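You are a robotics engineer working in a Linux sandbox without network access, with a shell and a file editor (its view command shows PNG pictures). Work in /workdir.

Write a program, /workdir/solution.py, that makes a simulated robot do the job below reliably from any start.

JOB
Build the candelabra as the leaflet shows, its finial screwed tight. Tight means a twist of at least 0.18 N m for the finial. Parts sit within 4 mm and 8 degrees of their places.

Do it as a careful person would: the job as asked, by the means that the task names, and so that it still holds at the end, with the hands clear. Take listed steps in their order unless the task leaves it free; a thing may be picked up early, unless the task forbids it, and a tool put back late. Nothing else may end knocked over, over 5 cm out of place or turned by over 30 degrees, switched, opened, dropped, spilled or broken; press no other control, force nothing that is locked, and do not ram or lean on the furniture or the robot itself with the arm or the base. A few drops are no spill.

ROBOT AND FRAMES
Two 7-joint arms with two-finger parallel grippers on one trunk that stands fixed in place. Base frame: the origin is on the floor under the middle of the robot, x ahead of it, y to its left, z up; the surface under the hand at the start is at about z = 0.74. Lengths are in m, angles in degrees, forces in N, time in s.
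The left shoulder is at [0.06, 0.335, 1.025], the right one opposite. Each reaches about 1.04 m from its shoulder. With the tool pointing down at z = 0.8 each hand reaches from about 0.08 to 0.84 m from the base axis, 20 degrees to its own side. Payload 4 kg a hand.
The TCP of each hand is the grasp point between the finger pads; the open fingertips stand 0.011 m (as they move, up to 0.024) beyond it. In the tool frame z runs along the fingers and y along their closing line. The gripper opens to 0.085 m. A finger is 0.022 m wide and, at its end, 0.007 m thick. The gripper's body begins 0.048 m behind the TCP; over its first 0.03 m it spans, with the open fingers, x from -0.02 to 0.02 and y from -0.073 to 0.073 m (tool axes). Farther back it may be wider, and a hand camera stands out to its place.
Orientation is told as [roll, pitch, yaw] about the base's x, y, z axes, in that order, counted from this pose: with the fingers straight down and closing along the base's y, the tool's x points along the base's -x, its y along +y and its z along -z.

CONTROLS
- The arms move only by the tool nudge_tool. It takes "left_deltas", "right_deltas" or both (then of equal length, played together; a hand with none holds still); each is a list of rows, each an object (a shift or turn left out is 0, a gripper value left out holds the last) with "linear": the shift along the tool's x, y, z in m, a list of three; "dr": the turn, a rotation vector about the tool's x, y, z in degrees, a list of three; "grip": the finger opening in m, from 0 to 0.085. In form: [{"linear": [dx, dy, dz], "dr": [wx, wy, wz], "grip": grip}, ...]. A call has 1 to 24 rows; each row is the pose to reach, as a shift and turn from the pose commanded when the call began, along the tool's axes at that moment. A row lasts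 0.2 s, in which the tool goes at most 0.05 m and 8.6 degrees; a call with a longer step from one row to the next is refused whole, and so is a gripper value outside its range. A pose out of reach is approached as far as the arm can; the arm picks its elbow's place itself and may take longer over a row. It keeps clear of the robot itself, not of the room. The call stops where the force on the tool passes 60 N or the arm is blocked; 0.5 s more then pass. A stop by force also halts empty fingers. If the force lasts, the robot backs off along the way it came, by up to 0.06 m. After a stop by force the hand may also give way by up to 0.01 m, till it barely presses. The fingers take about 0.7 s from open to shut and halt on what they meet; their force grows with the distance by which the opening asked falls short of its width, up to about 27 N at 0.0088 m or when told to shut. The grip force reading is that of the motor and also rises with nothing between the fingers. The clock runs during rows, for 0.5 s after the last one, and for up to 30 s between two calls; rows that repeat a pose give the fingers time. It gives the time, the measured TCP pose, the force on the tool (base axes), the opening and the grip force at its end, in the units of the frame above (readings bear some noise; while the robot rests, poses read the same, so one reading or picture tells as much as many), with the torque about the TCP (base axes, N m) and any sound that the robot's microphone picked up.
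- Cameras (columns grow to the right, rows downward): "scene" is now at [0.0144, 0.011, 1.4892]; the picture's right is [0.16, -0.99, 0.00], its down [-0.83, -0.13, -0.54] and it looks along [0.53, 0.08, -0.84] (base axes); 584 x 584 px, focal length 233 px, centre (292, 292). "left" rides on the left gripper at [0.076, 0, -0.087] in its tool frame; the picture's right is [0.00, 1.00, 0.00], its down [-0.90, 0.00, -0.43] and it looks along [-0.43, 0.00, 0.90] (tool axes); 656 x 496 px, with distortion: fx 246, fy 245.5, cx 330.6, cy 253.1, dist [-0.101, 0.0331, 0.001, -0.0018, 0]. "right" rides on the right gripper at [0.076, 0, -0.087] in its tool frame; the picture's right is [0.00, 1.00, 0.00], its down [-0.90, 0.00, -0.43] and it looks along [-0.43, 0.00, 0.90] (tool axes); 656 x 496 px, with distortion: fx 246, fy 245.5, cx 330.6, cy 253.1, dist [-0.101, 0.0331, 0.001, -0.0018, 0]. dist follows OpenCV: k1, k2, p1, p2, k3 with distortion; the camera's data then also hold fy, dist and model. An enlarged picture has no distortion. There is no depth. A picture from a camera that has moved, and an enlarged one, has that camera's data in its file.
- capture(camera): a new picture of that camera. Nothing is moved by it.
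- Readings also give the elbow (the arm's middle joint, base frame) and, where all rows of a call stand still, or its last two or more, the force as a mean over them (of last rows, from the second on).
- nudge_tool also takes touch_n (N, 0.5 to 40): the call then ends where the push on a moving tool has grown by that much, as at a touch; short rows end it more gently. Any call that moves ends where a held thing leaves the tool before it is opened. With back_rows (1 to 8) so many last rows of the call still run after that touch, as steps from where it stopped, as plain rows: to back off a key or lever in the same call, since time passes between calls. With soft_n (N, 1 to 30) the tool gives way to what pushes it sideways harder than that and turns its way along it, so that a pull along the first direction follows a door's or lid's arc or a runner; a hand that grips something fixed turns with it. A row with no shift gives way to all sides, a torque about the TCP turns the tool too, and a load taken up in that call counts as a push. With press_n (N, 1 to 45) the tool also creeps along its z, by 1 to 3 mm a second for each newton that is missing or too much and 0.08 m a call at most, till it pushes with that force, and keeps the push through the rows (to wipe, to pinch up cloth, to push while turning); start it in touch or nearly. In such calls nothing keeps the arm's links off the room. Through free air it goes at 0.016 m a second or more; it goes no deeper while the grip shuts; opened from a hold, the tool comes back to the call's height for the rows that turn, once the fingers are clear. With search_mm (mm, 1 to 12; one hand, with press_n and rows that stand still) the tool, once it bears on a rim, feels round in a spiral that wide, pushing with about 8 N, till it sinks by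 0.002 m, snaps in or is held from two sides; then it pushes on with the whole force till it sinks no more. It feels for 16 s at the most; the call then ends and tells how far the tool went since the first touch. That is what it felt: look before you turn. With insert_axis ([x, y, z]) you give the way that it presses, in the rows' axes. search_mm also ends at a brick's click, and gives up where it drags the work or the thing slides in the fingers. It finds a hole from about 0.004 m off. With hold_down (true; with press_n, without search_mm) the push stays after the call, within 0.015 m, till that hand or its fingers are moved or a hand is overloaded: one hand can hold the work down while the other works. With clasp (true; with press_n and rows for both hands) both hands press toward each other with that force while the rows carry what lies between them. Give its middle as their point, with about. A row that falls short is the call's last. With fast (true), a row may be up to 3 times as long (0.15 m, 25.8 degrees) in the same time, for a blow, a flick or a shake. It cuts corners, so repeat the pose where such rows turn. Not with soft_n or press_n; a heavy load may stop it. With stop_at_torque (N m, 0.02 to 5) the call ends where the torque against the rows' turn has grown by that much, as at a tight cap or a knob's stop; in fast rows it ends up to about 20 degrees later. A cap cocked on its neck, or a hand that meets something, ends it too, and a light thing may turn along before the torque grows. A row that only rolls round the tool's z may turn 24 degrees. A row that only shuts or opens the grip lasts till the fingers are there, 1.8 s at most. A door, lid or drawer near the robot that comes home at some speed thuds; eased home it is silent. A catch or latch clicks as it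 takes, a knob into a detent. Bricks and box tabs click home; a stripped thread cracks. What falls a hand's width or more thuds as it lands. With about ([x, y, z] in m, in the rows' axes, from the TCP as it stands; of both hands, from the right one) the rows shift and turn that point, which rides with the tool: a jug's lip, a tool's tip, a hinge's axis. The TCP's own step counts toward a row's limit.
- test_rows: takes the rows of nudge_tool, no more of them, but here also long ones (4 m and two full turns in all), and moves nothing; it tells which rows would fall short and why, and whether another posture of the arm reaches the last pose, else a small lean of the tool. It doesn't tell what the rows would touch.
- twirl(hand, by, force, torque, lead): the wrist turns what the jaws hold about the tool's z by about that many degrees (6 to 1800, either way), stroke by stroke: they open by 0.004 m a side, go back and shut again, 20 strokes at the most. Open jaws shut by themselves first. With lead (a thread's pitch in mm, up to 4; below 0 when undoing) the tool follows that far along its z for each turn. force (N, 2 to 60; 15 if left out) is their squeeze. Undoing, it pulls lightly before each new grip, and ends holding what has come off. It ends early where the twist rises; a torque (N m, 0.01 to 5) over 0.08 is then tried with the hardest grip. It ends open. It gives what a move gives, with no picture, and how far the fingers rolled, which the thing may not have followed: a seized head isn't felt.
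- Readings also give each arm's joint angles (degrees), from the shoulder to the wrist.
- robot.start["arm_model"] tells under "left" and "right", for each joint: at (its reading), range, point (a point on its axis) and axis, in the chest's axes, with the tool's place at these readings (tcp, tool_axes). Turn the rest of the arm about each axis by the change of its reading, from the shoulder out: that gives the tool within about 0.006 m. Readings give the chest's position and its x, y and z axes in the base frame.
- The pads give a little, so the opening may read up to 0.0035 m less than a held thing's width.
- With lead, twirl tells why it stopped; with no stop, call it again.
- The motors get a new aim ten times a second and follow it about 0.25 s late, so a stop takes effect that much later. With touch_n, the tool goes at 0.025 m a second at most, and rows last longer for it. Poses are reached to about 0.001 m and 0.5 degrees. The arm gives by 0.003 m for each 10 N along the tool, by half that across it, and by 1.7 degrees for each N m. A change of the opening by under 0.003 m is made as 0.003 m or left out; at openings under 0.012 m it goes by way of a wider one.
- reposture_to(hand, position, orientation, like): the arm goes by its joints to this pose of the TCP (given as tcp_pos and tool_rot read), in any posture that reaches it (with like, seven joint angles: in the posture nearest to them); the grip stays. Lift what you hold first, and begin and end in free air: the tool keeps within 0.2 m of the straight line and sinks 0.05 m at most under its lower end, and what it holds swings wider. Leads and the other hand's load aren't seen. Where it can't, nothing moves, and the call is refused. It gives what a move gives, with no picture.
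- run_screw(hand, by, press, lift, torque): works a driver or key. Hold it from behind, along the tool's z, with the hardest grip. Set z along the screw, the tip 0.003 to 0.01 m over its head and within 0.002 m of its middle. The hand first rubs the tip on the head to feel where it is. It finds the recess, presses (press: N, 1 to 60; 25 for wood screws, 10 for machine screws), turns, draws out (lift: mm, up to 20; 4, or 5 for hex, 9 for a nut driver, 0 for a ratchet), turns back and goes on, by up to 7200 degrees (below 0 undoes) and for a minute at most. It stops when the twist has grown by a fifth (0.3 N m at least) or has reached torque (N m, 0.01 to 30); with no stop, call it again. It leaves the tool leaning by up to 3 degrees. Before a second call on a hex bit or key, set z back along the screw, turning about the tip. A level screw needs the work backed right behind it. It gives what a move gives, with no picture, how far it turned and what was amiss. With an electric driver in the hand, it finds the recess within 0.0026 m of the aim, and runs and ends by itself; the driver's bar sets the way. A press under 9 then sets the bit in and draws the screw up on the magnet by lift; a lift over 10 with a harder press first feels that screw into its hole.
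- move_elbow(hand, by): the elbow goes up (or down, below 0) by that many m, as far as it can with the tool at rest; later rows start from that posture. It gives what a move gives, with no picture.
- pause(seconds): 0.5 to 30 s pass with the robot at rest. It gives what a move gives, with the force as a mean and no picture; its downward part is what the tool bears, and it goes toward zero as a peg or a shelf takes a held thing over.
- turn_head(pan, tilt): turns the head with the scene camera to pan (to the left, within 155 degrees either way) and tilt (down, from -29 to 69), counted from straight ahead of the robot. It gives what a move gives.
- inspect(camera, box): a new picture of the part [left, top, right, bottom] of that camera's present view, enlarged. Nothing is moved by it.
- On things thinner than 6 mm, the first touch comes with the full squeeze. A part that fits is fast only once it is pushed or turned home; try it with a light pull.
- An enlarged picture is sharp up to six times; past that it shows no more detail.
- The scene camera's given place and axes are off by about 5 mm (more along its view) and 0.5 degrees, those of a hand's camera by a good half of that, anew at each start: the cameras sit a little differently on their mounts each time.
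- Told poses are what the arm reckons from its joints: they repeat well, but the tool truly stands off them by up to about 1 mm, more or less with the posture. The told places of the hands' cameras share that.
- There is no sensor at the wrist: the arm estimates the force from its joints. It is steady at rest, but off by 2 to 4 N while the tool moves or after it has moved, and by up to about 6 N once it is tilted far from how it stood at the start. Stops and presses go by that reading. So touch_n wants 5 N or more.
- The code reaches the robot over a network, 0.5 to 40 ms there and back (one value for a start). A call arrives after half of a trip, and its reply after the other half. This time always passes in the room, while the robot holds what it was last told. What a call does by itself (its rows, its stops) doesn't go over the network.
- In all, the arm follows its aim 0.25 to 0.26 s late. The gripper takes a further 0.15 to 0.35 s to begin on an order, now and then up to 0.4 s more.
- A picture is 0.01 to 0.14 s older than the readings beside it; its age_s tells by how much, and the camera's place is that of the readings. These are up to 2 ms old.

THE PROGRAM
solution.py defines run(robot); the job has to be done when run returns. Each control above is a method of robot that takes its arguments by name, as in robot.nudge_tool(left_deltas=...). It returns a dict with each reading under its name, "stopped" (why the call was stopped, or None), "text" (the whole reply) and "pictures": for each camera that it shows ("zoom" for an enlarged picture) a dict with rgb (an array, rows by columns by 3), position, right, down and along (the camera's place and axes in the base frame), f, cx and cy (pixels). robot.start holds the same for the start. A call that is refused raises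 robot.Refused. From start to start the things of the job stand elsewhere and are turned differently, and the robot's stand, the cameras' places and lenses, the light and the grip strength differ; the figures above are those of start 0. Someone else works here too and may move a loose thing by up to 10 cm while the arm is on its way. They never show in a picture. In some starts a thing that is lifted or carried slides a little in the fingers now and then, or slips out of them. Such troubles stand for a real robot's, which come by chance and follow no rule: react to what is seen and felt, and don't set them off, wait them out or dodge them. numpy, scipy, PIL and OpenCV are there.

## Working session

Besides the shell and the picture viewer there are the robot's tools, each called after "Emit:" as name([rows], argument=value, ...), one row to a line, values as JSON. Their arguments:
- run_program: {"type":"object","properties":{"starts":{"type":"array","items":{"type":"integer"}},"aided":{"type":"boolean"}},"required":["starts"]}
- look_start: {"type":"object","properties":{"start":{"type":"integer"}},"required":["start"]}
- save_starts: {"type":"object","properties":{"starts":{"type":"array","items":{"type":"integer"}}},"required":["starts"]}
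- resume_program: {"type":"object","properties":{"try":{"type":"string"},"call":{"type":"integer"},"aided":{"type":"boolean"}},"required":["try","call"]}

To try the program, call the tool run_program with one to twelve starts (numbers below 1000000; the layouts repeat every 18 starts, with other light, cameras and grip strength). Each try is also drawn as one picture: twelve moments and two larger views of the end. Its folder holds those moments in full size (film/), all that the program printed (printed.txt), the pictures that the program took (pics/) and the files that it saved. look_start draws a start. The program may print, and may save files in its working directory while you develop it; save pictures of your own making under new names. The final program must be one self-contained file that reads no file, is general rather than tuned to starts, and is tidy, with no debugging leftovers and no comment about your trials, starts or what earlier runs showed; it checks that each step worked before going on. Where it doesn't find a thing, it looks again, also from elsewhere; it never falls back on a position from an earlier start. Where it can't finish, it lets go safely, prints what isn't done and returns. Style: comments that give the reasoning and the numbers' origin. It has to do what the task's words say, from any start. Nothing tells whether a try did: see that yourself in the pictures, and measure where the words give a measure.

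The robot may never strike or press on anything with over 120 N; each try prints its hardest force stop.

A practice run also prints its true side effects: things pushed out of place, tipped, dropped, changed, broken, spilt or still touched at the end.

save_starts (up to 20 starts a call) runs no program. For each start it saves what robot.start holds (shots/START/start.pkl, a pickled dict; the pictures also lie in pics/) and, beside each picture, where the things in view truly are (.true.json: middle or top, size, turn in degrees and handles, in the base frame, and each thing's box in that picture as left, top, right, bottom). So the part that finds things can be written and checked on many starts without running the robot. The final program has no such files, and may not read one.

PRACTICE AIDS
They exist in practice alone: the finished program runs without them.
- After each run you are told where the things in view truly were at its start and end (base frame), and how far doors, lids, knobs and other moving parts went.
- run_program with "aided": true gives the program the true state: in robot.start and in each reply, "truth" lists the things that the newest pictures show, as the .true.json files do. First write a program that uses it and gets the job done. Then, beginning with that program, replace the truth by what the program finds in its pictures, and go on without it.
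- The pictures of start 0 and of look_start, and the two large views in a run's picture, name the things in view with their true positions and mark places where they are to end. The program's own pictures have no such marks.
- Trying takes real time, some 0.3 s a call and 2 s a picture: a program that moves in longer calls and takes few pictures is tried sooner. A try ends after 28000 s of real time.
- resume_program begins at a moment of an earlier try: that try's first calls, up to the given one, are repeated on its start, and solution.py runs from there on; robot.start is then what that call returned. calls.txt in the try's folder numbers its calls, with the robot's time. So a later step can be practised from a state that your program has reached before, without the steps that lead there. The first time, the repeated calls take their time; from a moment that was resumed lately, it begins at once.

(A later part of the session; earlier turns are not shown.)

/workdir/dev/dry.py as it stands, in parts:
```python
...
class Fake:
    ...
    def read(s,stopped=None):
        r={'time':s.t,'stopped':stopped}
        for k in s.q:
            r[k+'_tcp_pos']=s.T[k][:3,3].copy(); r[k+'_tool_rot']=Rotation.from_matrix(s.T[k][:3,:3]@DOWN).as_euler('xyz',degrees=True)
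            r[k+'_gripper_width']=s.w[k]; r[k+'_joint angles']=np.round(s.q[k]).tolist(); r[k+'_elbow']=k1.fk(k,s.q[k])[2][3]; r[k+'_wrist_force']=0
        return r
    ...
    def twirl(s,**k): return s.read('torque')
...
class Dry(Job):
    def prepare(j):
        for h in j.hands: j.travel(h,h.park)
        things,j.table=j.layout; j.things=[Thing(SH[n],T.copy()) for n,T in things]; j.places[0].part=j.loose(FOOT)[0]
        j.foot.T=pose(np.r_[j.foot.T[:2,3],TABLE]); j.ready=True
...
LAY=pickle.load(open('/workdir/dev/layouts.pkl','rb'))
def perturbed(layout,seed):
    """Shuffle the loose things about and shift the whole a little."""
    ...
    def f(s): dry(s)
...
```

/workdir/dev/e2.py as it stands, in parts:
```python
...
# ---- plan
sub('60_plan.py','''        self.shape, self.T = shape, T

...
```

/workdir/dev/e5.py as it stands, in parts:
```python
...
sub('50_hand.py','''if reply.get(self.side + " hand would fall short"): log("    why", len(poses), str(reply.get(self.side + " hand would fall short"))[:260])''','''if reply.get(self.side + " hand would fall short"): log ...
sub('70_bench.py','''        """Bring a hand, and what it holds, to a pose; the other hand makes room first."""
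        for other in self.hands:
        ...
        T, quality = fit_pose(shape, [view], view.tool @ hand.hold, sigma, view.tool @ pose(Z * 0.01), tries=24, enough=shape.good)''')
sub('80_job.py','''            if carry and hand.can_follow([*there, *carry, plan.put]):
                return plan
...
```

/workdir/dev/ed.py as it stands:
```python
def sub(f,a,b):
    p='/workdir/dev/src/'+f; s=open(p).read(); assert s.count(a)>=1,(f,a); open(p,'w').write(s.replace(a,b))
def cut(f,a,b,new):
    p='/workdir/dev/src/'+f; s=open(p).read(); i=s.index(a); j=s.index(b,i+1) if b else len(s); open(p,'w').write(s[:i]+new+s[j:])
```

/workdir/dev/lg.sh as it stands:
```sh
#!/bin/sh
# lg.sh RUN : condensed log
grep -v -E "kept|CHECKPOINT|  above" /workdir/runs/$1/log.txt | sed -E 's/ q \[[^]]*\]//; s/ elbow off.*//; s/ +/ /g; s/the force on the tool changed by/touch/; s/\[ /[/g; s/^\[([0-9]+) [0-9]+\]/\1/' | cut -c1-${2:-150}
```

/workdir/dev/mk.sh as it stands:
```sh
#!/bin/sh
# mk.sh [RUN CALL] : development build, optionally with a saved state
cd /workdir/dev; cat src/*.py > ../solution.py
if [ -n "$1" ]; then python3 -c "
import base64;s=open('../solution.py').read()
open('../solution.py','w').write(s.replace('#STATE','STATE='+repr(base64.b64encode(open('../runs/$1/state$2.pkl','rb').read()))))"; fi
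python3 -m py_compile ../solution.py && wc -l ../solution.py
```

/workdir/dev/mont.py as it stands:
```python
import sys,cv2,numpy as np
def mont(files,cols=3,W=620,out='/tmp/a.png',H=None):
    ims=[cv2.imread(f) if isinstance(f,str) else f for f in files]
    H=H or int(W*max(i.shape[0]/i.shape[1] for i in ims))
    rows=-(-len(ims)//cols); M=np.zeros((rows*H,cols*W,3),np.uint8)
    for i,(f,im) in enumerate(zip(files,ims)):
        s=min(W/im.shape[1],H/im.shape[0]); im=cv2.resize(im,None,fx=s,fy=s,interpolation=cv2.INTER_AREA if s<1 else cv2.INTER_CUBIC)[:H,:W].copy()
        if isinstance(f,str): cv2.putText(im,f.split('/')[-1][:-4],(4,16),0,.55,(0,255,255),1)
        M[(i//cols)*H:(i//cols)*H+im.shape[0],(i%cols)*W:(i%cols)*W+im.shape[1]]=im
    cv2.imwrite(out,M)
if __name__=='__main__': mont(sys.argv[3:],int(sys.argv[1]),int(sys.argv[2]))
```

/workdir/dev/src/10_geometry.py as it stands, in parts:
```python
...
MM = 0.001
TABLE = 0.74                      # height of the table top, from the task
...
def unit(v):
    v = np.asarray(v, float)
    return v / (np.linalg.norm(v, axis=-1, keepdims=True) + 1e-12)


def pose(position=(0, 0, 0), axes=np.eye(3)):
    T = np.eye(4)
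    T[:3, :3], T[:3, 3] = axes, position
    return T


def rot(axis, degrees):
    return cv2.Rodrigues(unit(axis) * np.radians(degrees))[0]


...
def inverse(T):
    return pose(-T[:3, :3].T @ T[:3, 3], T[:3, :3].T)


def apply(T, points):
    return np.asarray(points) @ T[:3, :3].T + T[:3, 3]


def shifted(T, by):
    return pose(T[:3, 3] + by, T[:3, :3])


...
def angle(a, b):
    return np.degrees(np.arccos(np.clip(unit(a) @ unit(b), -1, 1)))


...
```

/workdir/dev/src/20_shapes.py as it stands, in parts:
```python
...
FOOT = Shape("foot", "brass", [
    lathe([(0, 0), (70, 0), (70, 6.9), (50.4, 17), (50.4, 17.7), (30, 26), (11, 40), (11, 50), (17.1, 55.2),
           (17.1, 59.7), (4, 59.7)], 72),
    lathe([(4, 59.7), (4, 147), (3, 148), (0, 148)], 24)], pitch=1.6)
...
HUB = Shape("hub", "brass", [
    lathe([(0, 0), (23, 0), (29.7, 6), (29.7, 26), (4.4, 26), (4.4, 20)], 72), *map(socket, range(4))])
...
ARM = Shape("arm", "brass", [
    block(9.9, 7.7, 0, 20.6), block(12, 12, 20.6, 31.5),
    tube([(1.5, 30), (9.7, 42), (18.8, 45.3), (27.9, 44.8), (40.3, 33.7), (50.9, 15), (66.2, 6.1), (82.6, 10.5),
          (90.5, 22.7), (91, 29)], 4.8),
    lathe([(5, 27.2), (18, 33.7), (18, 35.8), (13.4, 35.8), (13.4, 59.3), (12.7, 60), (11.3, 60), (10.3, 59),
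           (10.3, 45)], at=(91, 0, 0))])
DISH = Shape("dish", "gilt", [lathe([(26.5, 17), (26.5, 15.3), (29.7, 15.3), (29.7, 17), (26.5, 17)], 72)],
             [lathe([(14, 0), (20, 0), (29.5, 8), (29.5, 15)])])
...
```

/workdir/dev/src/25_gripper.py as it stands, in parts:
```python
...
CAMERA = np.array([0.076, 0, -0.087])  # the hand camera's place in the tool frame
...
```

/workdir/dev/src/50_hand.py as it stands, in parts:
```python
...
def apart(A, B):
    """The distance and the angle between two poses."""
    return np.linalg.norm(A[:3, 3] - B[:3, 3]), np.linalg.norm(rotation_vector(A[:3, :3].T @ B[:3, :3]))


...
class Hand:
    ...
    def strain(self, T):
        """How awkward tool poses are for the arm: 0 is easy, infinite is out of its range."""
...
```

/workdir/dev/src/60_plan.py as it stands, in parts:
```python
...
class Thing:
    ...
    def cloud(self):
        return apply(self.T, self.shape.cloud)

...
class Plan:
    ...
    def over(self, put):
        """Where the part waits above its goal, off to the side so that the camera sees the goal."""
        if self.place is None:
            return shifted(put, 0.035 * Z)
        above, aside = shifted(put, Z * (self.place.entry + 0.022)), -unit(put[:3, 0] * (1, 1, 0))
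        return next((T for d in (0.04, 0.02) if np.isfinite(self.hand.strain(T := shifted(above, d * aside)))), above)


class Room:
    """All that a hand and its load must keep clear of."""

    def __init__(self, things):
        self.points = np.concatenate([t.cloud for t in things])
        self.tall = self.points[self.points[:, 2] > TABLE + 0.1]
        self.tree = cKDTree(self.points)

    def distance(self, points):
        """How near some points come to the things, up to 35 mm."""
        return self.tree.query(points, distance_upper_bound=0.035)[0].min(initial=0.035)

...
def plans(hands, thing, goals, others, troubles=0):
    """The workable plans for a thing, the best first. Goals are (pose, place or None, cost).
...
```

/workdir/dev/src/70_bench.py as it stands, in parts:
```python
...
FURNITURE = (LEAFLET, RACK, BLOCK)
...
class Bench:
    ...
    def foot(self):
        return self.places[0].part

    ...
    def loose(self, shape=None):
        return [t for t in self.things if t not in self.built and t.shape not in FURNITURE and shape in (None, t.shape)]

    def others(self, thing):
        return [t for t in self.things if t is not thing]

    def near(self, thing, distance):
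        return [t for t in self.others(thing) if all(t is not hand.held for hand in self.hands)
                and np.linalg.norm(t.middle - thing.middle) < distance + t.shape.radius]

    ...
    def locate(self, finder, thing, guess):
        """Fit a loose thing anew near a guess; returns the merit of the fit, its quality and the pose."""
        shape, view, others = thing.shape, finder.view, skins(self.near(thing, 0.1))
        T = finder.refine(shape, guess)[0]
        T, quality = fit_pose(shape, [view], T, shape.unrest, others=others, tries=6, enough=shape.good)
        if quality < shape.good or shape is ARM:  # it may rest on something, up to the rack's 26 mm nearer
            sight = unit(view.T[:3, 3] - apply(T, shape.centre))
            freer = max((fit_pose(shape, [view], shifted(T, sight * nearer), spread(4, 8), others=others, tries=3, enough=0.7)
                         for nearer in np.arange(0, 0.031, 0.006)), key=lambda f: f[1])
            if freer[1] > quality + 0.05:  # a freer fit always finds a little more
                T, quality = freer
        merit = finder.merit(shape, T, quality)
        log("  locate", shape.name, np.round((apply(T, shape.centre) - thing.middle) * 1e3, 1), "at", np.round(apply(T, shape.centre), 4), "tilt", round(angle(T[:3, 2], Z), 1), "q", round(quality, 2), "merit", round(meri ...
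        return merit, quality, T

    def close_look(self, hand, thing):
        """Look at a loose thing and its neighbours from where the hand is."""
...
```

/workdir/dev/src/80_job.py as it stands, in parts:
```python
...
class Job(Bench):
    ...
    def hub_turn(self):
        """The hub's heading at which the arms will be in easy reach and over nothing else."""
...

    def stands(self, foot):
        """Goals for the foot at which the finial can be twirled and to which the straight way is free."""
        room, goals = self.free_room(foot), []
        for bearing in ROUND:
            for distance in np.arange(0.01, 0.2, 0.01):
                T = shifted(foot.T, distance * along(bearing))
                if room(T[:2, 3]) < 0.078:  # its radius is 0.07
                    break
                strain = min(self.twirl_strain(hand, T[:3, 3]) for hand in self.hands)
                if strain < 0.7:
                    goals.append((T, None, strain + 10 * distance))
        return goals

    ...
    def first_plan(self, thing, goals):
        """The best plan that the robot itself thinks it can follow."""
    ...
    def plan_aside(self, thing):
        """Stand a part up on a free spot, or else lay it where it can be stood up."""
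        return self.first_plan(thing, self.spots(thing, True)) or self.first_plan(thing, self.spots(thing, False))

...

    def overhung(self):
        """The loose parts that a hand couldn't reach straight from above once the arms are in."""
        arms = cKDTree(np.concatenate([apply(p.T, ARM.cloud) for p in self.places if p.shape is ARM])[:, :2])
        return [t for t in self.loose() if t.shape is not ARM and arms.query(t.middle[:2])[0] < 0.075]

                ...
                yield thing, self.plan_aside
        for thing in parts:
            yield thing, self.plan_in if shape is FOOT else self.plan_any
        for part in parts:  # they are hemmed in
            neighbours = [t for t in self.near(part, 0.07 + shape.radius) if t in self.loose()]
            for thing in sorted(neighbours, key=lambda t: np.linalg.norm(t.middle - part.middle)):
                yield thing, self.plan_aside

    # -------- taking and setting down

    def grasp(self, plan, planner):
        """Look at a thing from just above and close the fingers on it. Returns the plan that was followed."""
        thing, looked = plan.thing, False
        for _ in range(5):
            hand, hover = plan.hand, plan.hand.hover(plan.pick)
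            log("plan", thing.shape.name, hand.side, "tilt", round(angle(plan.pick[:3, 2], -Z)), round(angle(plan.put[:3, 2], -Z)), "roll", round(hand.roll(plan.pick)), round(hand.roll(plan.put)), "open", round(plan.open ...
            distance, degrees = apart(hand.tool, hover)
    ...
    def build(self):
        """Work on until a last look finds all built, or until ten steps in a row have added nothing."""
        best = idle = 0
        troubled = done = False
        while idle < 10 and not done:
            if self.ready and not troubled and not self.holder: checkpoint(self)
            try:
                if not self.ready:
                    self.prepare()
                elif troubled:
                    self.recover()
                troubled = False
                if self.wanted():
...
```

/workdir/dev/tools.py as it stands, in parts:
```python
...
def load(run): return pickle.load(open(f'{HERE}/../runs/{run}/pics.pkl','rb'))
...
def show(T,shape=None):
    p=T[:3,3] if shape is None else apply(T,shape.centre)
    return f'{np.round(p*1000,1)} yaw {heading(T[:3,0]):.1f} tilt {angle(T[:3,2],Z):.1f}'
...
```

```bash
cd /workdir; dev/lg.sh 030_start45 150 | grep -E "TROUBLE|plan |base foot|foot still|found foot|locate dish|why|no way|no carry" | uniq -f1 -c | cut -c5-135 | awk 'NR<12 || /TROUBLE|foot|plan dish|locate dish/' | head -70
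```

```text
  1 20 found foot [([0.606, 0.049, 0.814], 0.38)]
  1 67 foot still? [-0.5 1.8 -0. ] 0.08
  1 67 found foot [([0.674, 0.112, 0.814], 0.33)]
  1 134 plan ball left tilt 30 30 roll -17 -72 open 0.067 0.067 cost 1.2 to [0.674 0.112 0.8 ] True rise 0.008
  1 140 plan ball left tilt 30 30 roll -20 -72 open 0.067 0.067 cost 0.91 to [0.674 0.112 0.8 ] True rise 0.008
  1 153 base foot [-0.8 -0.5 -0. ] 0.0 at [0.6729 0.1113 0.74 ] q 0.82
  1 165 plan hub left tilt 0 0 roll -66 -104 open 0.078 0.078 cost 0.67 to [0.673 0.111 0.85 ] True rise 0.008
  1 169 plan hub left tilt 0 0 roll -66 -104 open 0.078 0.078 cost 0.65 to [0.673 0.111 0.85 ] True rise 0.008
  1 181 base foot [0.3 0. -0. ] 0.0 at [0.6732 0.1113 0.74 ] q 0.75
  1 191 plan finial left tilt 20 20 roll -68 -128 open 0.078 0.078 cost 4.43 to [0.405 0.136 0.753] False rise 0.008
  1 199 plan finial left tilt 20 20 roll 111 30 open 0.078 0.078 cost 4.54 to [0.475 0.206 0.752] False rise 0.008
  1 260 TROUBLE no finial can be taken
  1 296 foot still? [1.5 0.5 -0.8] 0.6
  1 310 base foot [0.2 -0. 0. ] 0.0 at [0.6734 0.1113 0.74 ] q 0.83
  1 339 base foot [-0.6 0.1 -0. ] 0.0 at [0.6731 0.1109 0.74 ] q 0.8
  1 547 plan dish left tilt 0 0 roll -102 -100 open 0.077 0.077 cost 0.57 to [0.7 0.3 0.74] False rise 0.008
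  1 554 locate dish [-1. 0.5 0.4] at [0.6688 0.2945 0.749 ] tilt 0.3 q 0.83 merit 0.8
  1 554 plan dish left tilt 0 0 roll -108 -100 open 0.077 0.077 cost 0.41 to [0.7 0.3 0.74] False rise 0.008
  1 904 plan dish left tilt 0 1 roll -100 -97 open 0.077 0.077 cost 0.35 to [0.627 0.213 0.89 ] True rise 0.008
  1 917 locate dish [-0.2 -0.6 0.6] at [0.7 0.2991 0.749 ] tilt 0.6 q 0.82 merit 0.78
  1 917 plan dish left tilt 1 1 roll -81 -82 open 0.077 0.077 cost 0.17 to [0.627 0.213 0.89 ] True rise 0.008
  1 937 plan dish left tilt 0 0 roll 97 100 open 0.077 0.077 cost 0.48 to [0.573 0.065 0.89 ] True rise 0.008
  1 955 locate dish [-0.9 0.6 0.6] at [0.5495 0.2856 0.7492] tilt 0.3 q 0.8 merit 0.75
  1 955 plan dish left tilt 0 0 roll 105 100 open 0.077 0.077 cost 0.12 to [0.573 0.065 0.89 ] True rise 0.008
  1 978 plan dish left tilt 30 31 roll 42 107 open 0.077 0.077 cost 1.38 to [0.774 0.158 0.89 ] True rise 0.008
  1 992 locate dish [-1.5 2.8 0.4] at [0.4562 0.5357 0.749 ] tilt 0.5 q 0.76 merit 0.66
  1 992 plan dish left tilt 30 31 roll 41 107 open 0.077 0.077 cost 1.06 to [0.774 0.158 0.89 ] True rise 0.008
  1 1027 locate dish [0.2 0.2 0.5] at [0.7809 0.1024 0.7495] tilt 0.5 q 0.66 merit 0.41
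  1 1027 TROUBLE no dish can be taken
  1 1040 foot still? [1.9 -0. -0.4] 0.62
  1 1054 base foot [0.4 -0.2 0. ] 0.0 at [0.6733 0.1112 0.74 ] q 0.88
  1 1073 locate dish [-2. 7.7 21.6] at [0.7788 0.1094 0.7701] tilt 7.2 q 0.68 merit 0.39
  1 1073 TROUBLE no dish can be taken
  1 1087 foot still? [1.6 0.3 -0.4] 0.63
  1 1101 base foot [0. -0.3 0. ] 0.0 at [0.6733 0.1109 0.74 ] q 0.87
  1 1119 locate dish [-2. 7.6 22.1] at [0.779 0.1093 0.7706] tilt 6.9 q 0.68 merit 0.39
  1 1119 TROUBLE no dish can be taken
  1 1135 foot still? [1.5 0.5 -0.4] 0.63
  1 1148 base foot [-0.2 0.3 0. ] 0.0 at [0.6732 0.1112 0.74 ] q 0.88
  1 1166 plan dish right tilt 30 30 roll -43 -117 open 0.077 0.077 cost 2.18 to [0.72 0.01 0.891] True rise 0.016
  1 1171 locate dish [-1.8 14.5 0. ] at [0.5843 -0.1814 0.7485] tilt 0.1 q 0.17 merit 0.06
  1 1171 TROUBLE the dish isn't where it was
  1 1179 foot still? [1.7 0.3 -0.4] 0.63
  1 1194 base foot [0.3 -0.2 0. ] 0.0 at [0.6734 0.111 0.74 ] q 0.87
  1 1256 locate dish [-0.2 -0. 0.6] at [0.7808 0.1022 0.7491] tilt 0.0 q 0.72 merit 0.68
  1 1256 TROUBLE no dish can be taken
  1 1272 foot still? [1.4 0.5 -0.4] 0.64
  1 1285 base foot [-0.2 -0.1 0. ] 0.0 at [0.6732 0.1108 0.74 ] q 0.89
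  1 1304 locate dish [-2. 7.8 22.2] at [0.779 0.1097 0.7709] tilt 7.1 q 0.7 merit 0.38
```

```bash
cd /workdir; for s in 38 40 41 42 43 44 45 46; do echo == $s; dev/lg.sh 030_start$s 130 | grep -E "SETBACK|SLID|UNTANGLE|miss|TWIRL|after rocking" | sed -E 's/the twist at the wrist rose to the torque asked for/TQ/; s/ \[[^]]*\]$//; s/TWIRL//' | tr '\n' ';'; echo; done
```

```text
== 38
42 UNTANGLE roll 0;177 miss [259.7 -37.3 -51.4] 121.6 roll -45;411 miss [-0.4 0.2 0.8] 0.0 roll 28;577  960.0 None;636  720.0 None;698  502.0 TQ;710  17.0 TQ;727  last 90.0 None : 2;876 after rocking -0.6;
== 40
396  890.0 None;468  900.0 None;519  373.0 TQ;531  1.0 TQ;544  last 15.0 TQ : 2 stopped: the twist at the wrist rose to the torque ask;764 after rocking 2.0;
== 41
289  1020.0 None;361  900.0 None;400  270.0 TQ;411  2.0 TQ;420  last 90.0 None : 2;
== 42
136 SLID 6.0 0.9;308  990.0 None;369  720.0 None;423  476.0 TQ;435  2.0 TQ;444  last 90.0 None : 2;452 UNTANGLE roll 152;487 after rocking -0.1;589 after rocking -1.7;
== 43
205 miss [-0.3 -0.2 0.7] 0.1 roll -94;354  1030.0 None;425  890.0 None;463  244.0 TQ;475  1.0 TQ;484  last 90.0 None : 2;557 after rocking -0.2;
== 44
260  860.0 None;319  720.0 None;384  579.0 TQ;396  2.0 TQ;405  last 90.0 None : 2;
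== 45
406  930.0 None;465  730.0 None;519  502.0 TQ;531  1.0 TQ;543  last 1.0 TQ : 2 stopped: the twist at the wrist rose to the torque aske;669 SLID 7.0 4.0;
== 46
318  1020.0 None;377  710.0 None;437  450.0 TQ;450  12.0 TQ;460  last 90.0 None : 2;636 after rocking 4.2;
```

View /workdir/runs/030_start45/film.png

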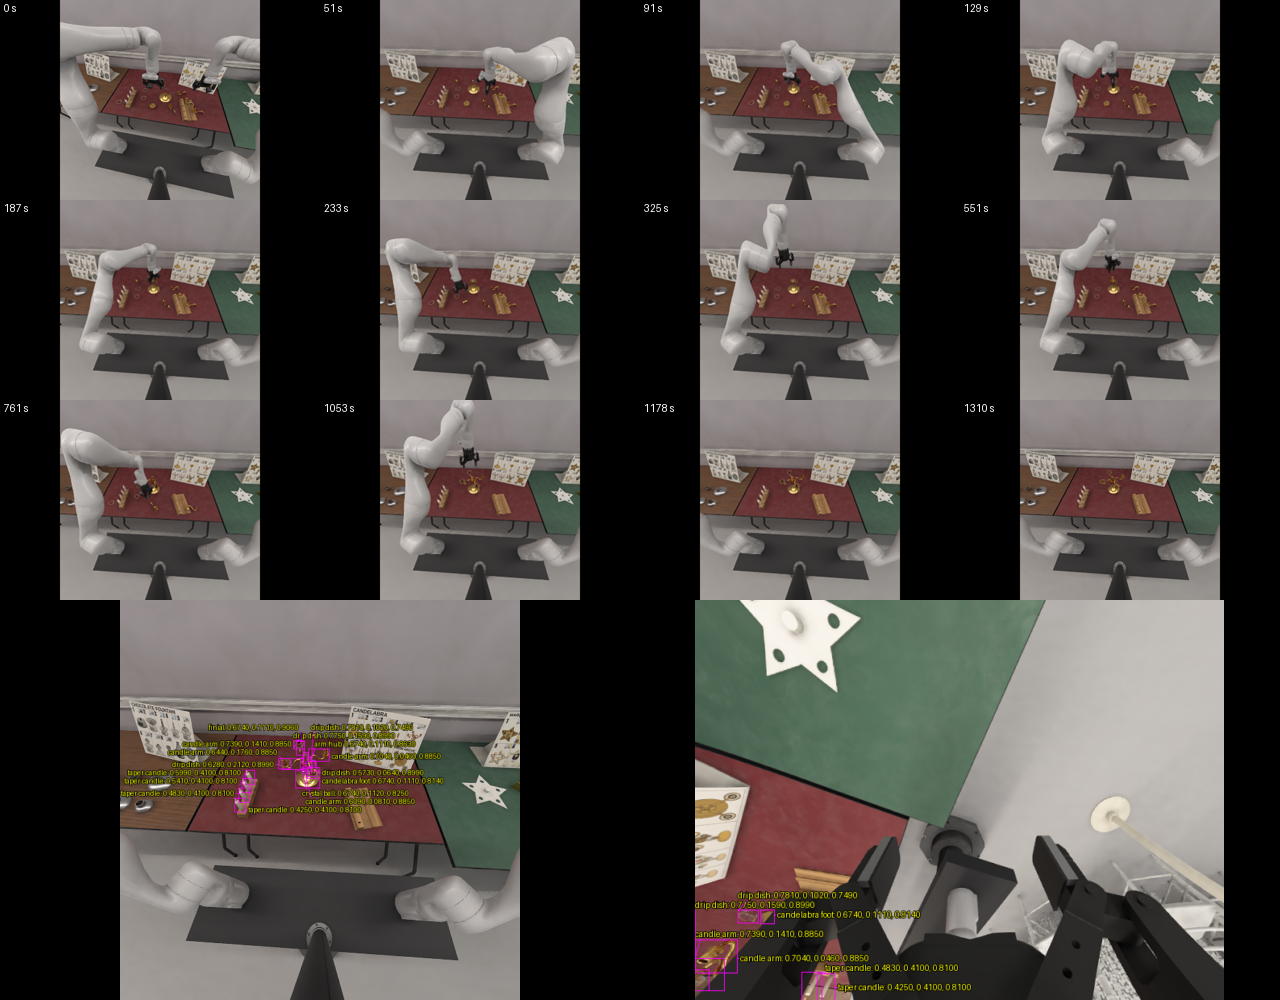

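```bash
cd /workdir; dev/lg.sh 030_start38 150 | grep -B7 -A3 "foot isn't" | cut -c1-150; echo; dev/lg.sh 030_start40 150 | grep -B7 -A4 "foot isn't" | cut -c1-150; grep -B2 "foot isn't" runs/030_start38/log.txt runs/030_start40/log.txt | grep kept; cat dev/dry.py
```

```text
203 found finial [([0.655, -0.078, 0.753], 0.44)]
203 plan hub right tilt 30 30 roll -53 109 open 0.069 0.078 cost 1.65 to [0.519 -0.007 0.85 ] True rise 0.008
221 locate hub [12.3 -3. -0.3] at [0.8516 -0.1022 0.7528] tilt 0.1 q 0.59 merit 0.44
221 plan hub right tilt 45 45 roll -93 125 open 0.078 0.078 cost 2.18 to [0.519 -0.007 0.85 ] True rise 0.008
229 gripped 0.0595 roll -92
238 in hand hub [-0.1 0.6 2.3] 0.5 q 0.83 [0. 0. 0.]
238 base foot [0. 0. 0.] 0.0 at [0.5194 -0.0071 0.74 ] q 0.0
238 TROUBLE the foot isn't where it was
240 ELBOW roll 118
242 to roll 118
249 found leaflet [([0.918, -0.37, 0.871], 0.24)]

98 ELBOW roll -0
99 to roll -0
99 plan foot left tilt 30 30 roll 84 94 open 0.026 0.026 cost 1.44 to [0.62 -0.031 0.74 ] False rise 0.008
103 locate foot [-0. 0.4 -0.3] at [0.6977 -0.0102 0.8137] tilt 0.1 q 0.8 merit 0.59
103 plan foot left tilt 30 30 roll 85 95 open 0.026 0.026 cost 1.39 to [0.621 -0.031 0.74 ] False rise 0.008
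109 gripped 0.0079 roll 85
118 base foot [-1.9 -0.6 -0. ] 0.0 at [0.6377 -0.0347 0.74 ] q 0.04
118 TROUBLE the foot isn't where it was
118 ELBOW roll 93
119 to roll 93
127 found leaflet [([0.837, -0.407, 0.871], 0.43)]
127 found rack [([0.464, -0.285, 0.753], 0.68)]
runs/030_start38/log.txt-[238 73]     kept 20 over_foot
runs/030_start40/log.txt-[118 36]     kept 11 over_foot
"""Dry run of the planner: no vision, the robot replaced by min-norm IK."""
import sys,os,traceback
os.environ['OMP_NUM_THREADS']=os.environ['OPENBLAS_NUM_THREADS']='1'
sys.path.insert(0,'/workdir/dev')
import tools
from tools import *
import k1
cv2.setNumThreads(1)
LIM=np.array(k1.model['left']['range']); 
def track(side,q,T):
    q=np.array(q,float)
    for _ in range(25):
        E,J,P=k1.fk(side,q); e=np.r_[T[:3,3]-E[:3,3],np.radians(rotation_vector(T[:3,:3]@E[:3,:3].T))]
        if np.linalg.norm(e)<3e-4: break
        d=np.degrees(J.T@np.linalg.solve(J@J.T+1e-3*np.eye(6),e)); q=np.clip(q+d*min(1,15/abs(d).max()),LIM[:,0],LIM[:,1])
    return q,np.linalg.norm(e[:3])<0.004 and np.linalg.norm(e[3:])<0.03,P
class Fake:
    class Refused(Exception): pass
    def __init__(s):
        s.q={k:np.array(k1.model[k]['at']) for k in('left','right')}; s.T={k:k1.fk(k,s.q[k])[0] for k in s.q}; s.w={k:FULL for k in s.q}; s.t=0; s.width=0.03; s.start=s.read(); s.resets=0
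    def read(s,stopped=None):
        r={'time':s.t,'stopped':stopped}
        for k in s.q:
            r[k+'_tcp_pos']=s.T[k][:3,3].copy(); r[k+'_tool_rot']=Rotation.from_matrix(s.T[k][:3,:3]@DOWN).as_euler('xyz',degrees=True)
            r[k+'_gripper_width']=s.w[k]; r[k+'_joint angles']=np.round(s.q[k]).tolist(); r[k+'_elbow']=k1.fk(k,s.q[k])[2][3]; r[k+'_wrist_force']=0
        return r
    def capture(s,camera):
        T=s.T[camera]; return {'pictures':{camera:dict(position=T[:3,3],right=T[:3,0],down=T[:3,1],along=T[:3,2])}}
    def run(s,side,rows):
        q,T0,T=s.q[side],s.T[side],s.T[side]
        for n,r in enumerate(rows):
            N=T0@pose(r.get('linear',(0,0,0)),Rotation.from_rotvec(r.get('dr',(0,0,0)),degrees=True).as_matrix())
            for S in steps([T,N],0.04,10):
                q2,ok,P=track(side,q,S)
                if np.linalg.norm(P[5]-(0.06,-0.335*(1 if side=='left' else -1),1.025))<0.15: return q,T,f'(row {n}/{len(rows)} other arm'
                if not ok: return q2,k1.fk(side,q2)[0],f'(row {n}/{len(rows)} short {np.round(q2)}'
                q=q2
            T=N
        return q,T,None
    def test_rows(s,**k):
        (name,rows),=k.items(); side=name[:-7]; return {side+' hand would fall short':s.run(side,rows)[2]}
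    def nudge_tool(s,**k):
        name=[n for n in k if n.endswith('deltas')][0]; side,rows=name[:-7],k[name]
        s.q[side],s.T[side],why=s.run(side,rows); s.t+=0.5+0.2*len(rows)
        if why: tools.log('   FAKE',why)
        for r in rows:
            if 'grip' in r: s.w[side]=r['grip'] or s.width
        return s.read()
    def twirl(s,**k): return s.read('torque')
    def turn_head(s,**k): return s.read()
    def pause(s,**k): return s.read()
    def reposture_to(s,hand,position,orientation,like):
        T=pose(position,Rotation.from_euler('xyz',orientation,degrees=True).as_matrix()@DOWN)
        s.q[hand],s.T[hand]=track(hand,like,T)[0],T; s.resets+=1; return s.read()
    def move_elbow(s,hand,by):
        q=s.q[hand]; T=s.T[hand]; s.resets+=1
        for _ in range(200):
            E,J,P=k1.fk(hand,q); n=np.linalg.svd(J)[2][-1]; dz=k1.fk(hand,q+n*0.1)[2][3,2]-P[3,2]
            q2,ok,P2=track(hand,q+np.sign(dz)*n*2,T)
            if not ok or P2[3,2]<=P[3,2]: break
            q=q2
        s.q[hand]=q; return s.read()
class Dry(Job):
    def prepare(j):
        for h in j.hands: j.travel(h,h.park)
        things,j.table=j.layout; j.things=[Thing(SH[n],T.copy()) for n,T in things]; j.places[0].part=j.loose(FOOT)[0]
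        j.foot.T=pose(np.r_[j.foot.T[:2,3],TABLE]); j.ready=True
    def head_view(j):
        for h in j.hands: j.travel(h,h.park)
    def find_fixtures(j,v): pass
    def find_parts(j,*a): return []
    def measure_turn(j,v): pass
    def sweep(j,*a): pass
    def close_look(j,hand,thing): return True
    def in_hand(j,*a): return True
    def measure(j,*a,**k): pass
    def sighting(j,views,place):
        return (j.nearest_turn(place.part,place.T),True) if place.part else (None,False)
    def lower(j,hand,goal,entry):
        put=goal@inverse(hand.hold); hand.move([shifted(put,Z*(entry+0.02)),put],0.03)
    def first_plan(j,*a,**k):
        p=Job.first_plan(j,*a,**k)
        if p: j.robot.width=p.grip.width
        return p
Hand.look=lambda *a:None
LAY=pickle.load(open('/workdir/dev/layouts.pkl','rb'))
def perturbed(layout,seed):
    """Shuffle the loose things about and shift the whole a little."""
    rng=np.random.default_rng(seed); things=[Thing(SH[n],T.copy()) for n,T in layout[0]]
    for t in things:
        if t.shape in FURNITURE or t.shape is CANDLE or t.cloud[:,2].min()>TABLE+0.003: continue
        tree=cKDTree(np.concatenate([o.cloud for o in things if o is not t])[:,:2])
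        for _ in range(20):
            T=pose(along(rng.uniform(0,360))*rng.uniform(0,0.02 if t.shape is FOOT else 0.08))@turn(Z,rng.uniform(0,360),t.middle)@t.T; c=apply(T,t.shape.cloud)
            if tree.query(c[:,:2])[0].min()>0.012 and c[:,0].min()>0.24 and c[:,0].max()<0.9 and abs(c[:,1]).max()<0.62: t.T=T; break
    return [(t.shape.name,t.T) for t in things],layout[1]
def dry(s,verbose=False):
    lines=[]; r=Fake()
    def lg(*a):
        lines.append(f'{r.t:.0f} '+' '.join(map(str,a)))
        if verbose: print(lines[-1],flush=True)
    tools.log=lg; tools.checkpoint=lambda j:None; tools.posture_text=lambda h:str(h.joints); tools.print=lambda *a:lg(*a)
    j=Dry(r); j.layout=LAY[s%18] if s<18 else perturbed(LAY[s%18],s); t=time.process_time()
    try: j.build()
    except Exception: lg(traceback.format_exc())
    open(f'/tmp/dry{s}.txt','w').write('\n'.join(lines)+'\n')
    n=lambda w:sum(w in l for l in lines)
    print(s,'built',len(j.built),'picks',n('gripped'),'trouble',n('TROUBLE'),'why',n('why'),'nocarry',n('no carry'),'resets',r.resets,'t',round(r.t),'cpu',round(time.process_time()-t),'EXC' if n('Traceback') else '',flush=True)
    return j
if __name__=='__main__':
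    def f(s): dry(s)
    with multiprocessing.Pool(2) as p: p.map(f,[int(a) for a in sys.argv[1:]] or sorted(LAY),1)
```

```bash
cd /workdir; python3 dev/mont.py 2 600 runs/030_start38/k020_over_foot.jpg runs/030_start40/k011_over_foot.jpg; dev/lg.sh 030_start40 170 | sed -n '/foot isn/,$p' | grep -E "foot|plan" | head -12; dev/lg.sh 030_start38 170 | sed -n '/foot isn/,$p' | grep -E "foot|plan|hub" | head -14
```

```text
118 TROUBLE the foot isn't where it was
127 foot still? [0.9 -0.5 0.1] 0.07
127 found foot [([0.687, -0.008, 0.814], 0.37)]
142 base foot [-0.1 0.1 0. ] 0.0 at [0.6872 -0.008 0.74 ] q 0.85
142 plan foot right tilt 30 30 roll 76 83 open 0.026 0.026 cost 1.41 to [0.62 -0.026 0.74 ] False rise 0.008
167 locate foot [-0.5 -0.2 -0.1] at [0.6867 -0.0082 0.8139] tilt 0.1 q 0.88 merit 0.66
167 plan foot right tilt 30 30 roll 76 83 open 0.026 0.026 cost 1.3 to [0.619 -0.026 0.74 ] False rise 0.008
181 base foot [0.6 -0.2 -0. ] 0.0 at [0.6194 -0.0267 0.74 ] q 0.71
181 plan ball right tilt 30 30 roll 113 105 open 0.067 0.067 cost 0.93 to [0.619 -0.027 0.8 ] True rise 0.008
186 plan ball right tilt 30 30 roll 114 105 open 0.067 0.067 cost 0.8 to [0.619 -0.027 0.8 ] True rise 0.008
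199 base foot [-0.2 -0. -0. ] 0.0 at [0.6192 -0.0268 0.74 ] q 0.59
211 plan hub right tilt 0 0 roll 94 50 open 0.078 0.078 cost 0.4 to [0.619 -0.027 0.85 ] True rise 0.024
238 TROUBLE the foot isn't where it was
249 foot still? [-0.2 -0.9 -0.4] 0.43
265 base foot [-1.9 -1.9 -0. ] 0.0 at [0.5175 -0.009 0.74 ] q 0.79
265 seated hub [-4.8 0.5 1.3] 1.9 q 0.25 (empty)
292 in hand hub [-0. 0.1 -0.7] 0.1 q 0.86 [0. 0. 0.]
306 plan hub left tilt 0 0 roll 34 44 open 0.078 0.078 cost 0.76 to [0.517 -0.009 0.85 ] True rise 0.008
312 locate hub [-2.6 -0.3 -0.2] at [0.6074 0.1806 0.7522] tilt 0.3 q 0.62 merit 0.48
312 plan hub left tilt 0 0 roll 34 44 open 0.078 0.078 cost 0.37 to [0.517 -0.009 0.85 ] True rise 0.008
323 in hand hub [-0.4 0.3 -0.1] 0.4 q 0.59 [0. 0. 0.]
323 base foot [0.5 0.5 -0. ] 0.0 at [0.518 -0.0085 0.74 ] q 0.71
332 seated hub [0.2 -0. -1.1] 0.3 q 0.68 
343 plan finial right tilt 3 3 roll -118 -107 open 0.044 0.044 cost 2.34 to [0.609 -0.18 0.751] False rise 0.008
351 plan finial right tilt 1 1 roll -115 -107 open 0.044 0.044 cost 1.82 to [0.61 -0.18 0.752] False rise 0.008
373 plan finial right tilt 32 57 roll 122 21 open 0.044 0.044 cost 2.51 to [0.43 -0.18 0.74] False rise 0.008
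```

View /tmp/a.png

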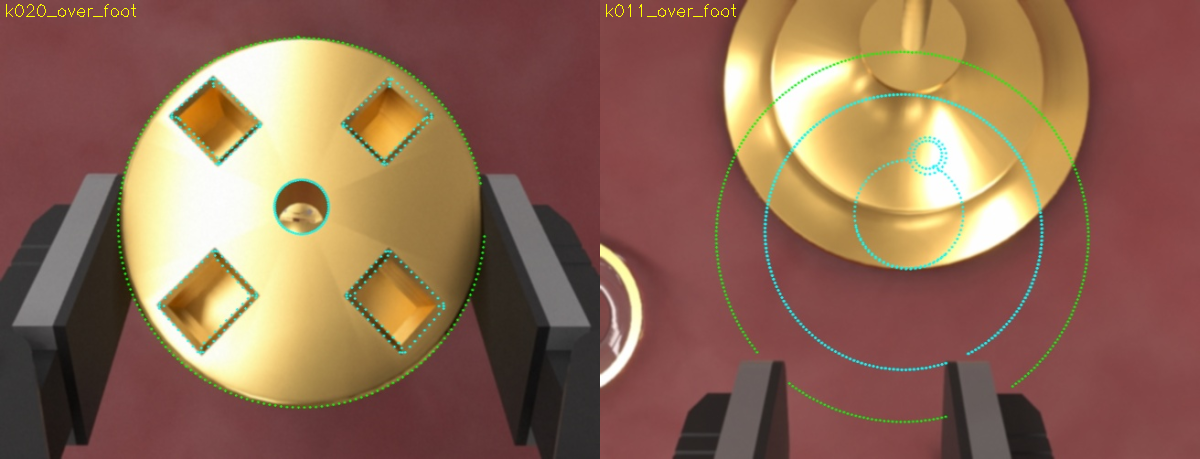

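```bash
cd /workdir/dev; cat > /tmp/e.py <<'E'
from ed import *
cut('60_plan.py','''        above, aside = shifted(put''','''

class Room''','''        above, aside = shifted(put, Z * (self.place.entry + 0.022)), -unit(put[:3, 0] * (1, 1, 0))
        camera, part = apply(above, CAMERA), apply(above @ inverse(self.grip.tool), self.thing.shape.centre)
        # The foot lies far below, so a part that is 17 degrees in radius in the picture can hide all of it.
        hidden = self.place.base.shape is FOOT and angle(part - camera, self.place.base.part.T[:3, 3] - 0.04 * aside - camera) < 12
        return next((T for d in (0.1,) * int(hidden) + (0.04, 0.02)
                     if np.isfinite(self.hand.strain(T := shifted(above, d * aside)))), above)
''')
sub('70_bench.py','''            if freer[1] > quality + 0.05:  # a freer fit always finds a little more
''','''            cloud = apply(freer[0], shape.cloud)
            rests = cloud[:, 2].min() < TABLE + 6 * MM or Room(self.others(thing)).distance(cloud) < 7 * MM
            if rests and freer[1] > quality + 0.05:  # a freer fit always finds a little more
''')
sub('80_job.py','''    def stands(self, foot):
        """Goals for the foot at which the finial can be twirled and to which the straight way is free."""
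''','''    def stands(self, foot, behind=None):
        """Goals for the foot at which the finial can be twirled and to which the straight way is free.

        If a part is `behind` the foot, they are 5 cm farther from it.
        """
''')
sub('80_job.py','''                if strain < 0.7:
''','''                if strain < 0.7 and (not behind or apart(T, behind.T)[0] > apart(foot.T, behind.T)[0] + 0.05):
''')
cut('80_job.py','''    def overhung(self):''','''    # -------- taking and setting down''','''    def in_reach(self, thing, obstacles):
        """Whether a hand could take a thing, were there only the furniture and these obstacles."""
        furniture = [t for t in self.things if t.shape in FURNITURE]
        return any(plans(self.hands, thing, [(thing.T, None, 0)], furniture + obstacles))

    def overshadowed(self):
        """The loose parts that the candelabra will stand over or in front of by the time their turn comes."""
        whole = {}
        for place in self.places:
            T = place.part.T if place.part else whole[place.base].T @ place.offset
            whole[place] = place.part or Thing(place.shape, pose(T[:3, 3], rot(Z, self.hub_turn())) if place.shape is HUB else T)
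        for thing in self.loose():
            earlier = list(itertools.takewhile(lambda t: t.shape is not thing.shape, whole.values()))
            if len(earlier) > len(self.built) and np.hypot(*(thing.middle - self.foot.middle)[:2]) < 0.35:
                # The hub's turn is sure only once the finial is on. A hand needs 75 mm to come straight down.
                overhung = len(self.built) >= 4 and any(
                    np.hypot(*(t.cloud - thing.middle)[:, :2].T).min() < 0.075 for t in earlier if t.shape is ARM)
                if overhung or (not self.in_reach(thing, earlier) and self.in_reach(thing, [])):
                    yield thing

    def with_neighbours(self, parts, planner):
        """Some parts with their planner; then, in case they are hemmed in, their neighbours, to be set aside."""
        for part in parts:
            yield part, planner
        for part in parts:
            neighbours = [t for t in self.near(part, 0.07 + part.shape.radius) if t in self.loose()]
            for thing in sorted(neighbours, key=lambda t: np.linalg.norm(t.middle - part.middle)):
                yield thing, self.plan_aside

    def choices(self, shape):
        """The things that might be taken next toward a part of this shape, and how each is to be planned for."""
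        if shape is FOOT:
            yield from self.with_neighbours([self.foot], self.plan_in)
            return
        # The parts nearest to the foot go first, before the candelabra spreads over them.
        parts = sorted(self.loose(shape), key=lambda t: np.linalg.norm(t.middle - self.foot.middle))
        for thing in self.overshadowed():
            yield thing, self.plan_aside
            if len(self.built) == 1 and not self.in_reach(thing, [self.foot]):
                yield from self.with_neighbours([self.foot], lambda foot: self.first_plan(foot, self.stands(foot, thing)))
        yield from self.with_neighbours(parts, self.plan_any)

''')
sub('80_job.py','''until ten steps in a row''','''until fifteen steps in a row''')
sub('80_job.py','''idle < 10''','''idle < 15''')
s=open('dry.py').read()
s=s.replace("def close_look(j,hand,thing): return True","def close_look(j,hand,thing): thing.examined=True")
s=s.replace("def twirl(s,**k): return s.read('torque')","def twirl(s,**k): return dict(s.read('torque'),text='strokes',**{'fingers rolled':1})")
s=s.replace("T=s.T[camera]; return","T=s.T.get(camera,np.eye(4)); return")
s=s.replace("0.02 if t.shape is FOOT else 0.08","0.1")
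s=s.replace("j.layout=LAY[s%18] if s<18 else perturbed(LAY[s%18],s);","j.layout=LAY[s%18] if s<18 else perturbed(LAY[s%18],s) if s!=45 else kept_layout('030_start45');")
s=s.replace("def dry(s,","""def kept_layout(run):
    st=pickle.load(open(sorted(glob.glob(f'/workdir/runs/{run}/state*.pkl'),key=lambda f:int(f.split('state')[1][:-4]))[0],'rb')); return st['things'],st['table']
def dry(s,""")
open('dry.py','w').write(s)
E
PYTHONPATH=. python3 /tmp/e.py; ./mk.sh; time python3 dry.py 45 2 4 9; grep -E "plan|TROUBLE|Trace" /tmp/dry45.txt | cut -c1-120 | awk 'NR%2' | head -30
```

```text
2159 ../solution.py
2 built 16 picks 16 trouble 0 why 0 nocarry 0 resets 10 t 318 cpu 48 
4 built 16 picks 21 trouble 0 why 0 nocarry 0 resets 7 t 441 cpu 84 
9 built 16 picks 20 trouble 0 why 0 nocarry 0 resets 5 t 396 cpu 68 
45 built 11 picks 16 trouble 14 why 0 nocarry 0 resets 3 t 452 cpu 301 
15 plan ball left tilt 30 30 roll 92 92 open 0.067 0.067 cost 1.29 to [0.673 0.111 0.8  ] True rise 0.096
34 plan hub left tilt 0 0 roll 84 46 open 0.078 0.078 cost 0.65 to [0.673 0.111 0.85 ] True rise 0.008
46 plan finial left tilt 20 20 roll 112 33 open 0.078 0.078 cost 4.28 to [0.476 0.207 0.753] False rise 0.008
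62 plan finial left tilt 34 57 roll -22 -127 open 0.044 0.044 cost 2.73 to [0.7  0.39 0.74] False rise 0.008
80 plan finial left tilt 0 0 roll -108 -99 open 0.044 0.044 cost 0.36 to [0.673 0.111 0.876] True rise 0.008
93 plan dish left tilt 0 0 roll -102 -99 open 0.077 0.077 cost 0.68 to [0.64 0.3  0.74] False rise 0.008
105 plan dish left tilt 0 0 roll -99 -97 open 0.077 0.077 cost 0.73 to [0.43 0.09 0.74] False rise 0.008
116 plan arm left tilt 22 20 roll -42 -65 open 0.028 0.028 cost 0.69 to [0.664 0.13  0.856] True rise 0.008
131 plan arm left tilt 2 0 roll -95 49 open 0.028 0.028 cost 0.38 to [0.654 0.103 0.856] True rise 0.008
152 plan arm right tilt 32 57 roll -28 -137 open 0.045 0.045 cost 6.11 to [ 0.414 -0.056  0.741] False rise 0.012
180 plan arm left tilt 18 20 roll -74 -121 open 0.028 0.028 cost 1.33 to [0.692 0.12  0.856] True rise 0.008
205 plan arm right tilt 22 18 roll -51 -101 open 0.028 0.028 cost 1.86 to [0.456 0.224 0.741] False rise 0.008
230 plan arm left tilt 18 20 roll -25 125 open 0.028 0.028 cost 1.27 to [0.682 0.093 0.856] True rise 0.008
249 plan dish left tilt 0 0 roll 112 114 open 0.077 0.077 cost 0.33 to [0.626 0.212 0.891] True rise 0.008
263 plan dish left tilt 0 0 roll 113 115 open 0.077 0.077 cost 0.45 to [0.572 0.064 0.891] True rise 0.008
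277 plan dish left tilt 30 30 roll 42 108 open 0.077 0.077 cost 1.38 to [0.774 0.158 0.891] True rise 0.008
295 TROUBLE no dish can be taken
319 TROUBLE no dish can be taken
342 TROUBLE no dish can be taken
365 TROUBLE no dish can be taken
389 TROUBLE no dish can be taken
412 TROUBLE no dish can be taken
436 TROUBLE no dish can be taken
real	5m7.394s
user	8m14.814s
sys	0m7.393s
```

```bash
cd /workdir/dev; cat > /tmp/t.py <<'E'
from dry import *
tools.log=print
j=Dry(Fake()); j.layout=kept_layout('030_start45'); j.prepare()
for t in j.things: print(t.shape.name,show(t.T,t.shape))
d=min(j.loose(DISH),key=lambda t:np.linalg.norm(t.middle-(.78,.1,.75)))
t0=time.time(); print(j.in_reach(d,[]),j.in_reach(d,[j.foot]),time.time()-t0)
print([(t.shape.name,np.round(t.middle,2)) for t in j.overshadowed()],time.time()-t0)
print(j.plan_aside(d), len(j.stands(j.foot,d)))
E
PYTHONPATH=. python3 /tmp/t.py
```

```text
Traceback (most recent call last):
  File "/tmp/t.py", line 1, in <module>
    from dry import *
  File "/workdir/dev/dry.py", line 5, in <module>
    import tools
  File "/workdir/dev/tools.py", line 1, in <module>
    import glob,os,sys,pickle,json,time,numpy as np,cv2
ModuleNotFoundError: No module named 'cv2'
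```

```bash
cd /workdir/dev; echo $PYTHONPATH; cp /tmp/t.py x1.py; python3 x1.py
```

```text
foot [672.9 111.3 814. ] yaw 0.0 tilt 0.0
leaflet [ 900.2 -312.4  871.6] yaw -14.7 tilt 0.1
rack [ 488.5 -192.1  753.5] yaw 10.8 tilt 0.3
block [512.1 408.2 756.9] yaw 0.2 tilt 0.1
candle [424.8 408.  809.6] yaw -0.0 tilt 0.2
candle [482.7 408.4 809.6] yaw 0.0 tilt 0.2
candle [540.8 408.8 809.1] yaw 0.0 tilt 0.2
candle [598.6 408.9 809.2] yaw 0.0 tilt 0.1
hub [459.5 162.2 753. ] yaw 55.4 tilt 0.1
dish [550.3 285.  748.6] yaw -3.0 tilt 0.2
dish [669.8 294.  748.6] yaw -3.0 tilt 0.2
dish [457.7 532.9 748.5] yaw 3.0 tilt 0.1
dish [781.4 103.  748.6] yaw 3.0 tilt 0.2
arm [ 464.2 -281.4  772.1] yaw 86.5 tilt 2.2
arm [ 675.1 -126.5  769.2] yaw 110.6 tilt 2.4
arm [449.1 -39.8 769.2] yaw 39.5 tilt 2.2
arm [ 576.  -209.1  754.2] yaw 62.9 tilt 88.3
finial [792.3 336.8 753.1] yaw 127.4 tilt 90.6
ball [672.9 111.3 825. ] yaw -14.8 tilt 0.0
True True 1.4394118785858154
[('dish', array([0.78, 0.1 , 0.75]))] 4.444597482681274
None 0
```

```bash
cd /workdir/dev; cat > /tmp/e.py <<'E'
from ed import *
sub('80_job.py','''            yield thing, self.plan_aside
            if len(self.built) == 1 and not self.in_reach(thing, [self.foot]):
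''','''            yield from self.with_neighbours([thing], self.plan_aside)
            if len(self.built) == 1:
''')
s=open('dry.py').read()
s=s.replace("return st['things'],st['table']","return [(n,pose((.384,.34,.74)) if n=='ball' else T) for n,T in st['things']],st['table']")
open('dry.py','w').write(s)
E
PYTHONPATH=.:$PYTHONPATH python3 /tmp/e.py; ./mk.sh; python3 x1.py | tail -3; time python3 dry.py 45 18 19 20 21 22 23 24;  grep -E "plan|TROUBLE|Trace" /tmp/dry45.txt | cut -c1-120 | awk 'NR%2' | head -4
```

```text
2159 ../solution.py
True True 1.4896490573883057
[('dish', array([0.78, 0.1 , 0.75]))] 4.490382194519043
<tools.Plan object at 0x7fcbc57ae670> 60
18 built 16 picks 17 trouble 0 why 0 nocarry 0 resets 3 t 293 cpu 58 
45 built 16 picks 22 trouble 0 why 4 nocarry 0 resets 9 t 424 cpu 97 
19 built 16 picks 18 trouble 0 why 0 nocarry 0 resets 7 t 335 cpu 52 
21 built 16 picks 17 trouble 0 why 0 nocarry 0 resets 3 t 316 cpu 61 
20 built 16 picks 20 trouble 0 why 0 nocarry 0 resets 7 t 355 cpu 80 
23 built 16 picks 18 trouble 0 why 0 nocarry 0 resets 10 t 344 cpu 69 
22 built 16 picks 23 trouble 0 why 0 nocarry 0 resets 9 t 454 cpu 110 
24 built 16 picks 17 trouble 0 why 0 nocarry 0 resets 5 t 313 cpu 66 
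15 plan dish right tilt 30 30 roll 29 112 open 0.068 0.077 cost 2.67 to [ 0.64 -0.33  0.74] False rise 0.008
36 plan ball right tilt 30 30 roll 73 64 open 0.067 0.067 cost 1.14 to [0.673 0.111 0.8  ] True rise 0.008
58 plan hub left tilt 0 0 roll -6 -44 open 0.078 0.078 cost 0.92 to [0.673 0.111 0.85 ] True rise 0.008
74 plan finial left tilt 20 20 roll 112 33 open 0.078 0.078 cost 4.38 to [0.476 0.207 0.753] False rise 0.008
real	5m18.769s
user	9m51.832s
sys	0m2.958s
```

```bash
cd /workdir/dev; rm -rf /tmp/devcopy; cp -r /workdir/dev /tmp/devcopy; nohup nice python3 dry.py $(seq 25 44) $(seq 46 95) > /tmp/drybatch.txt 2>&1 &
sleep 5; echo started
```

```text
started
```

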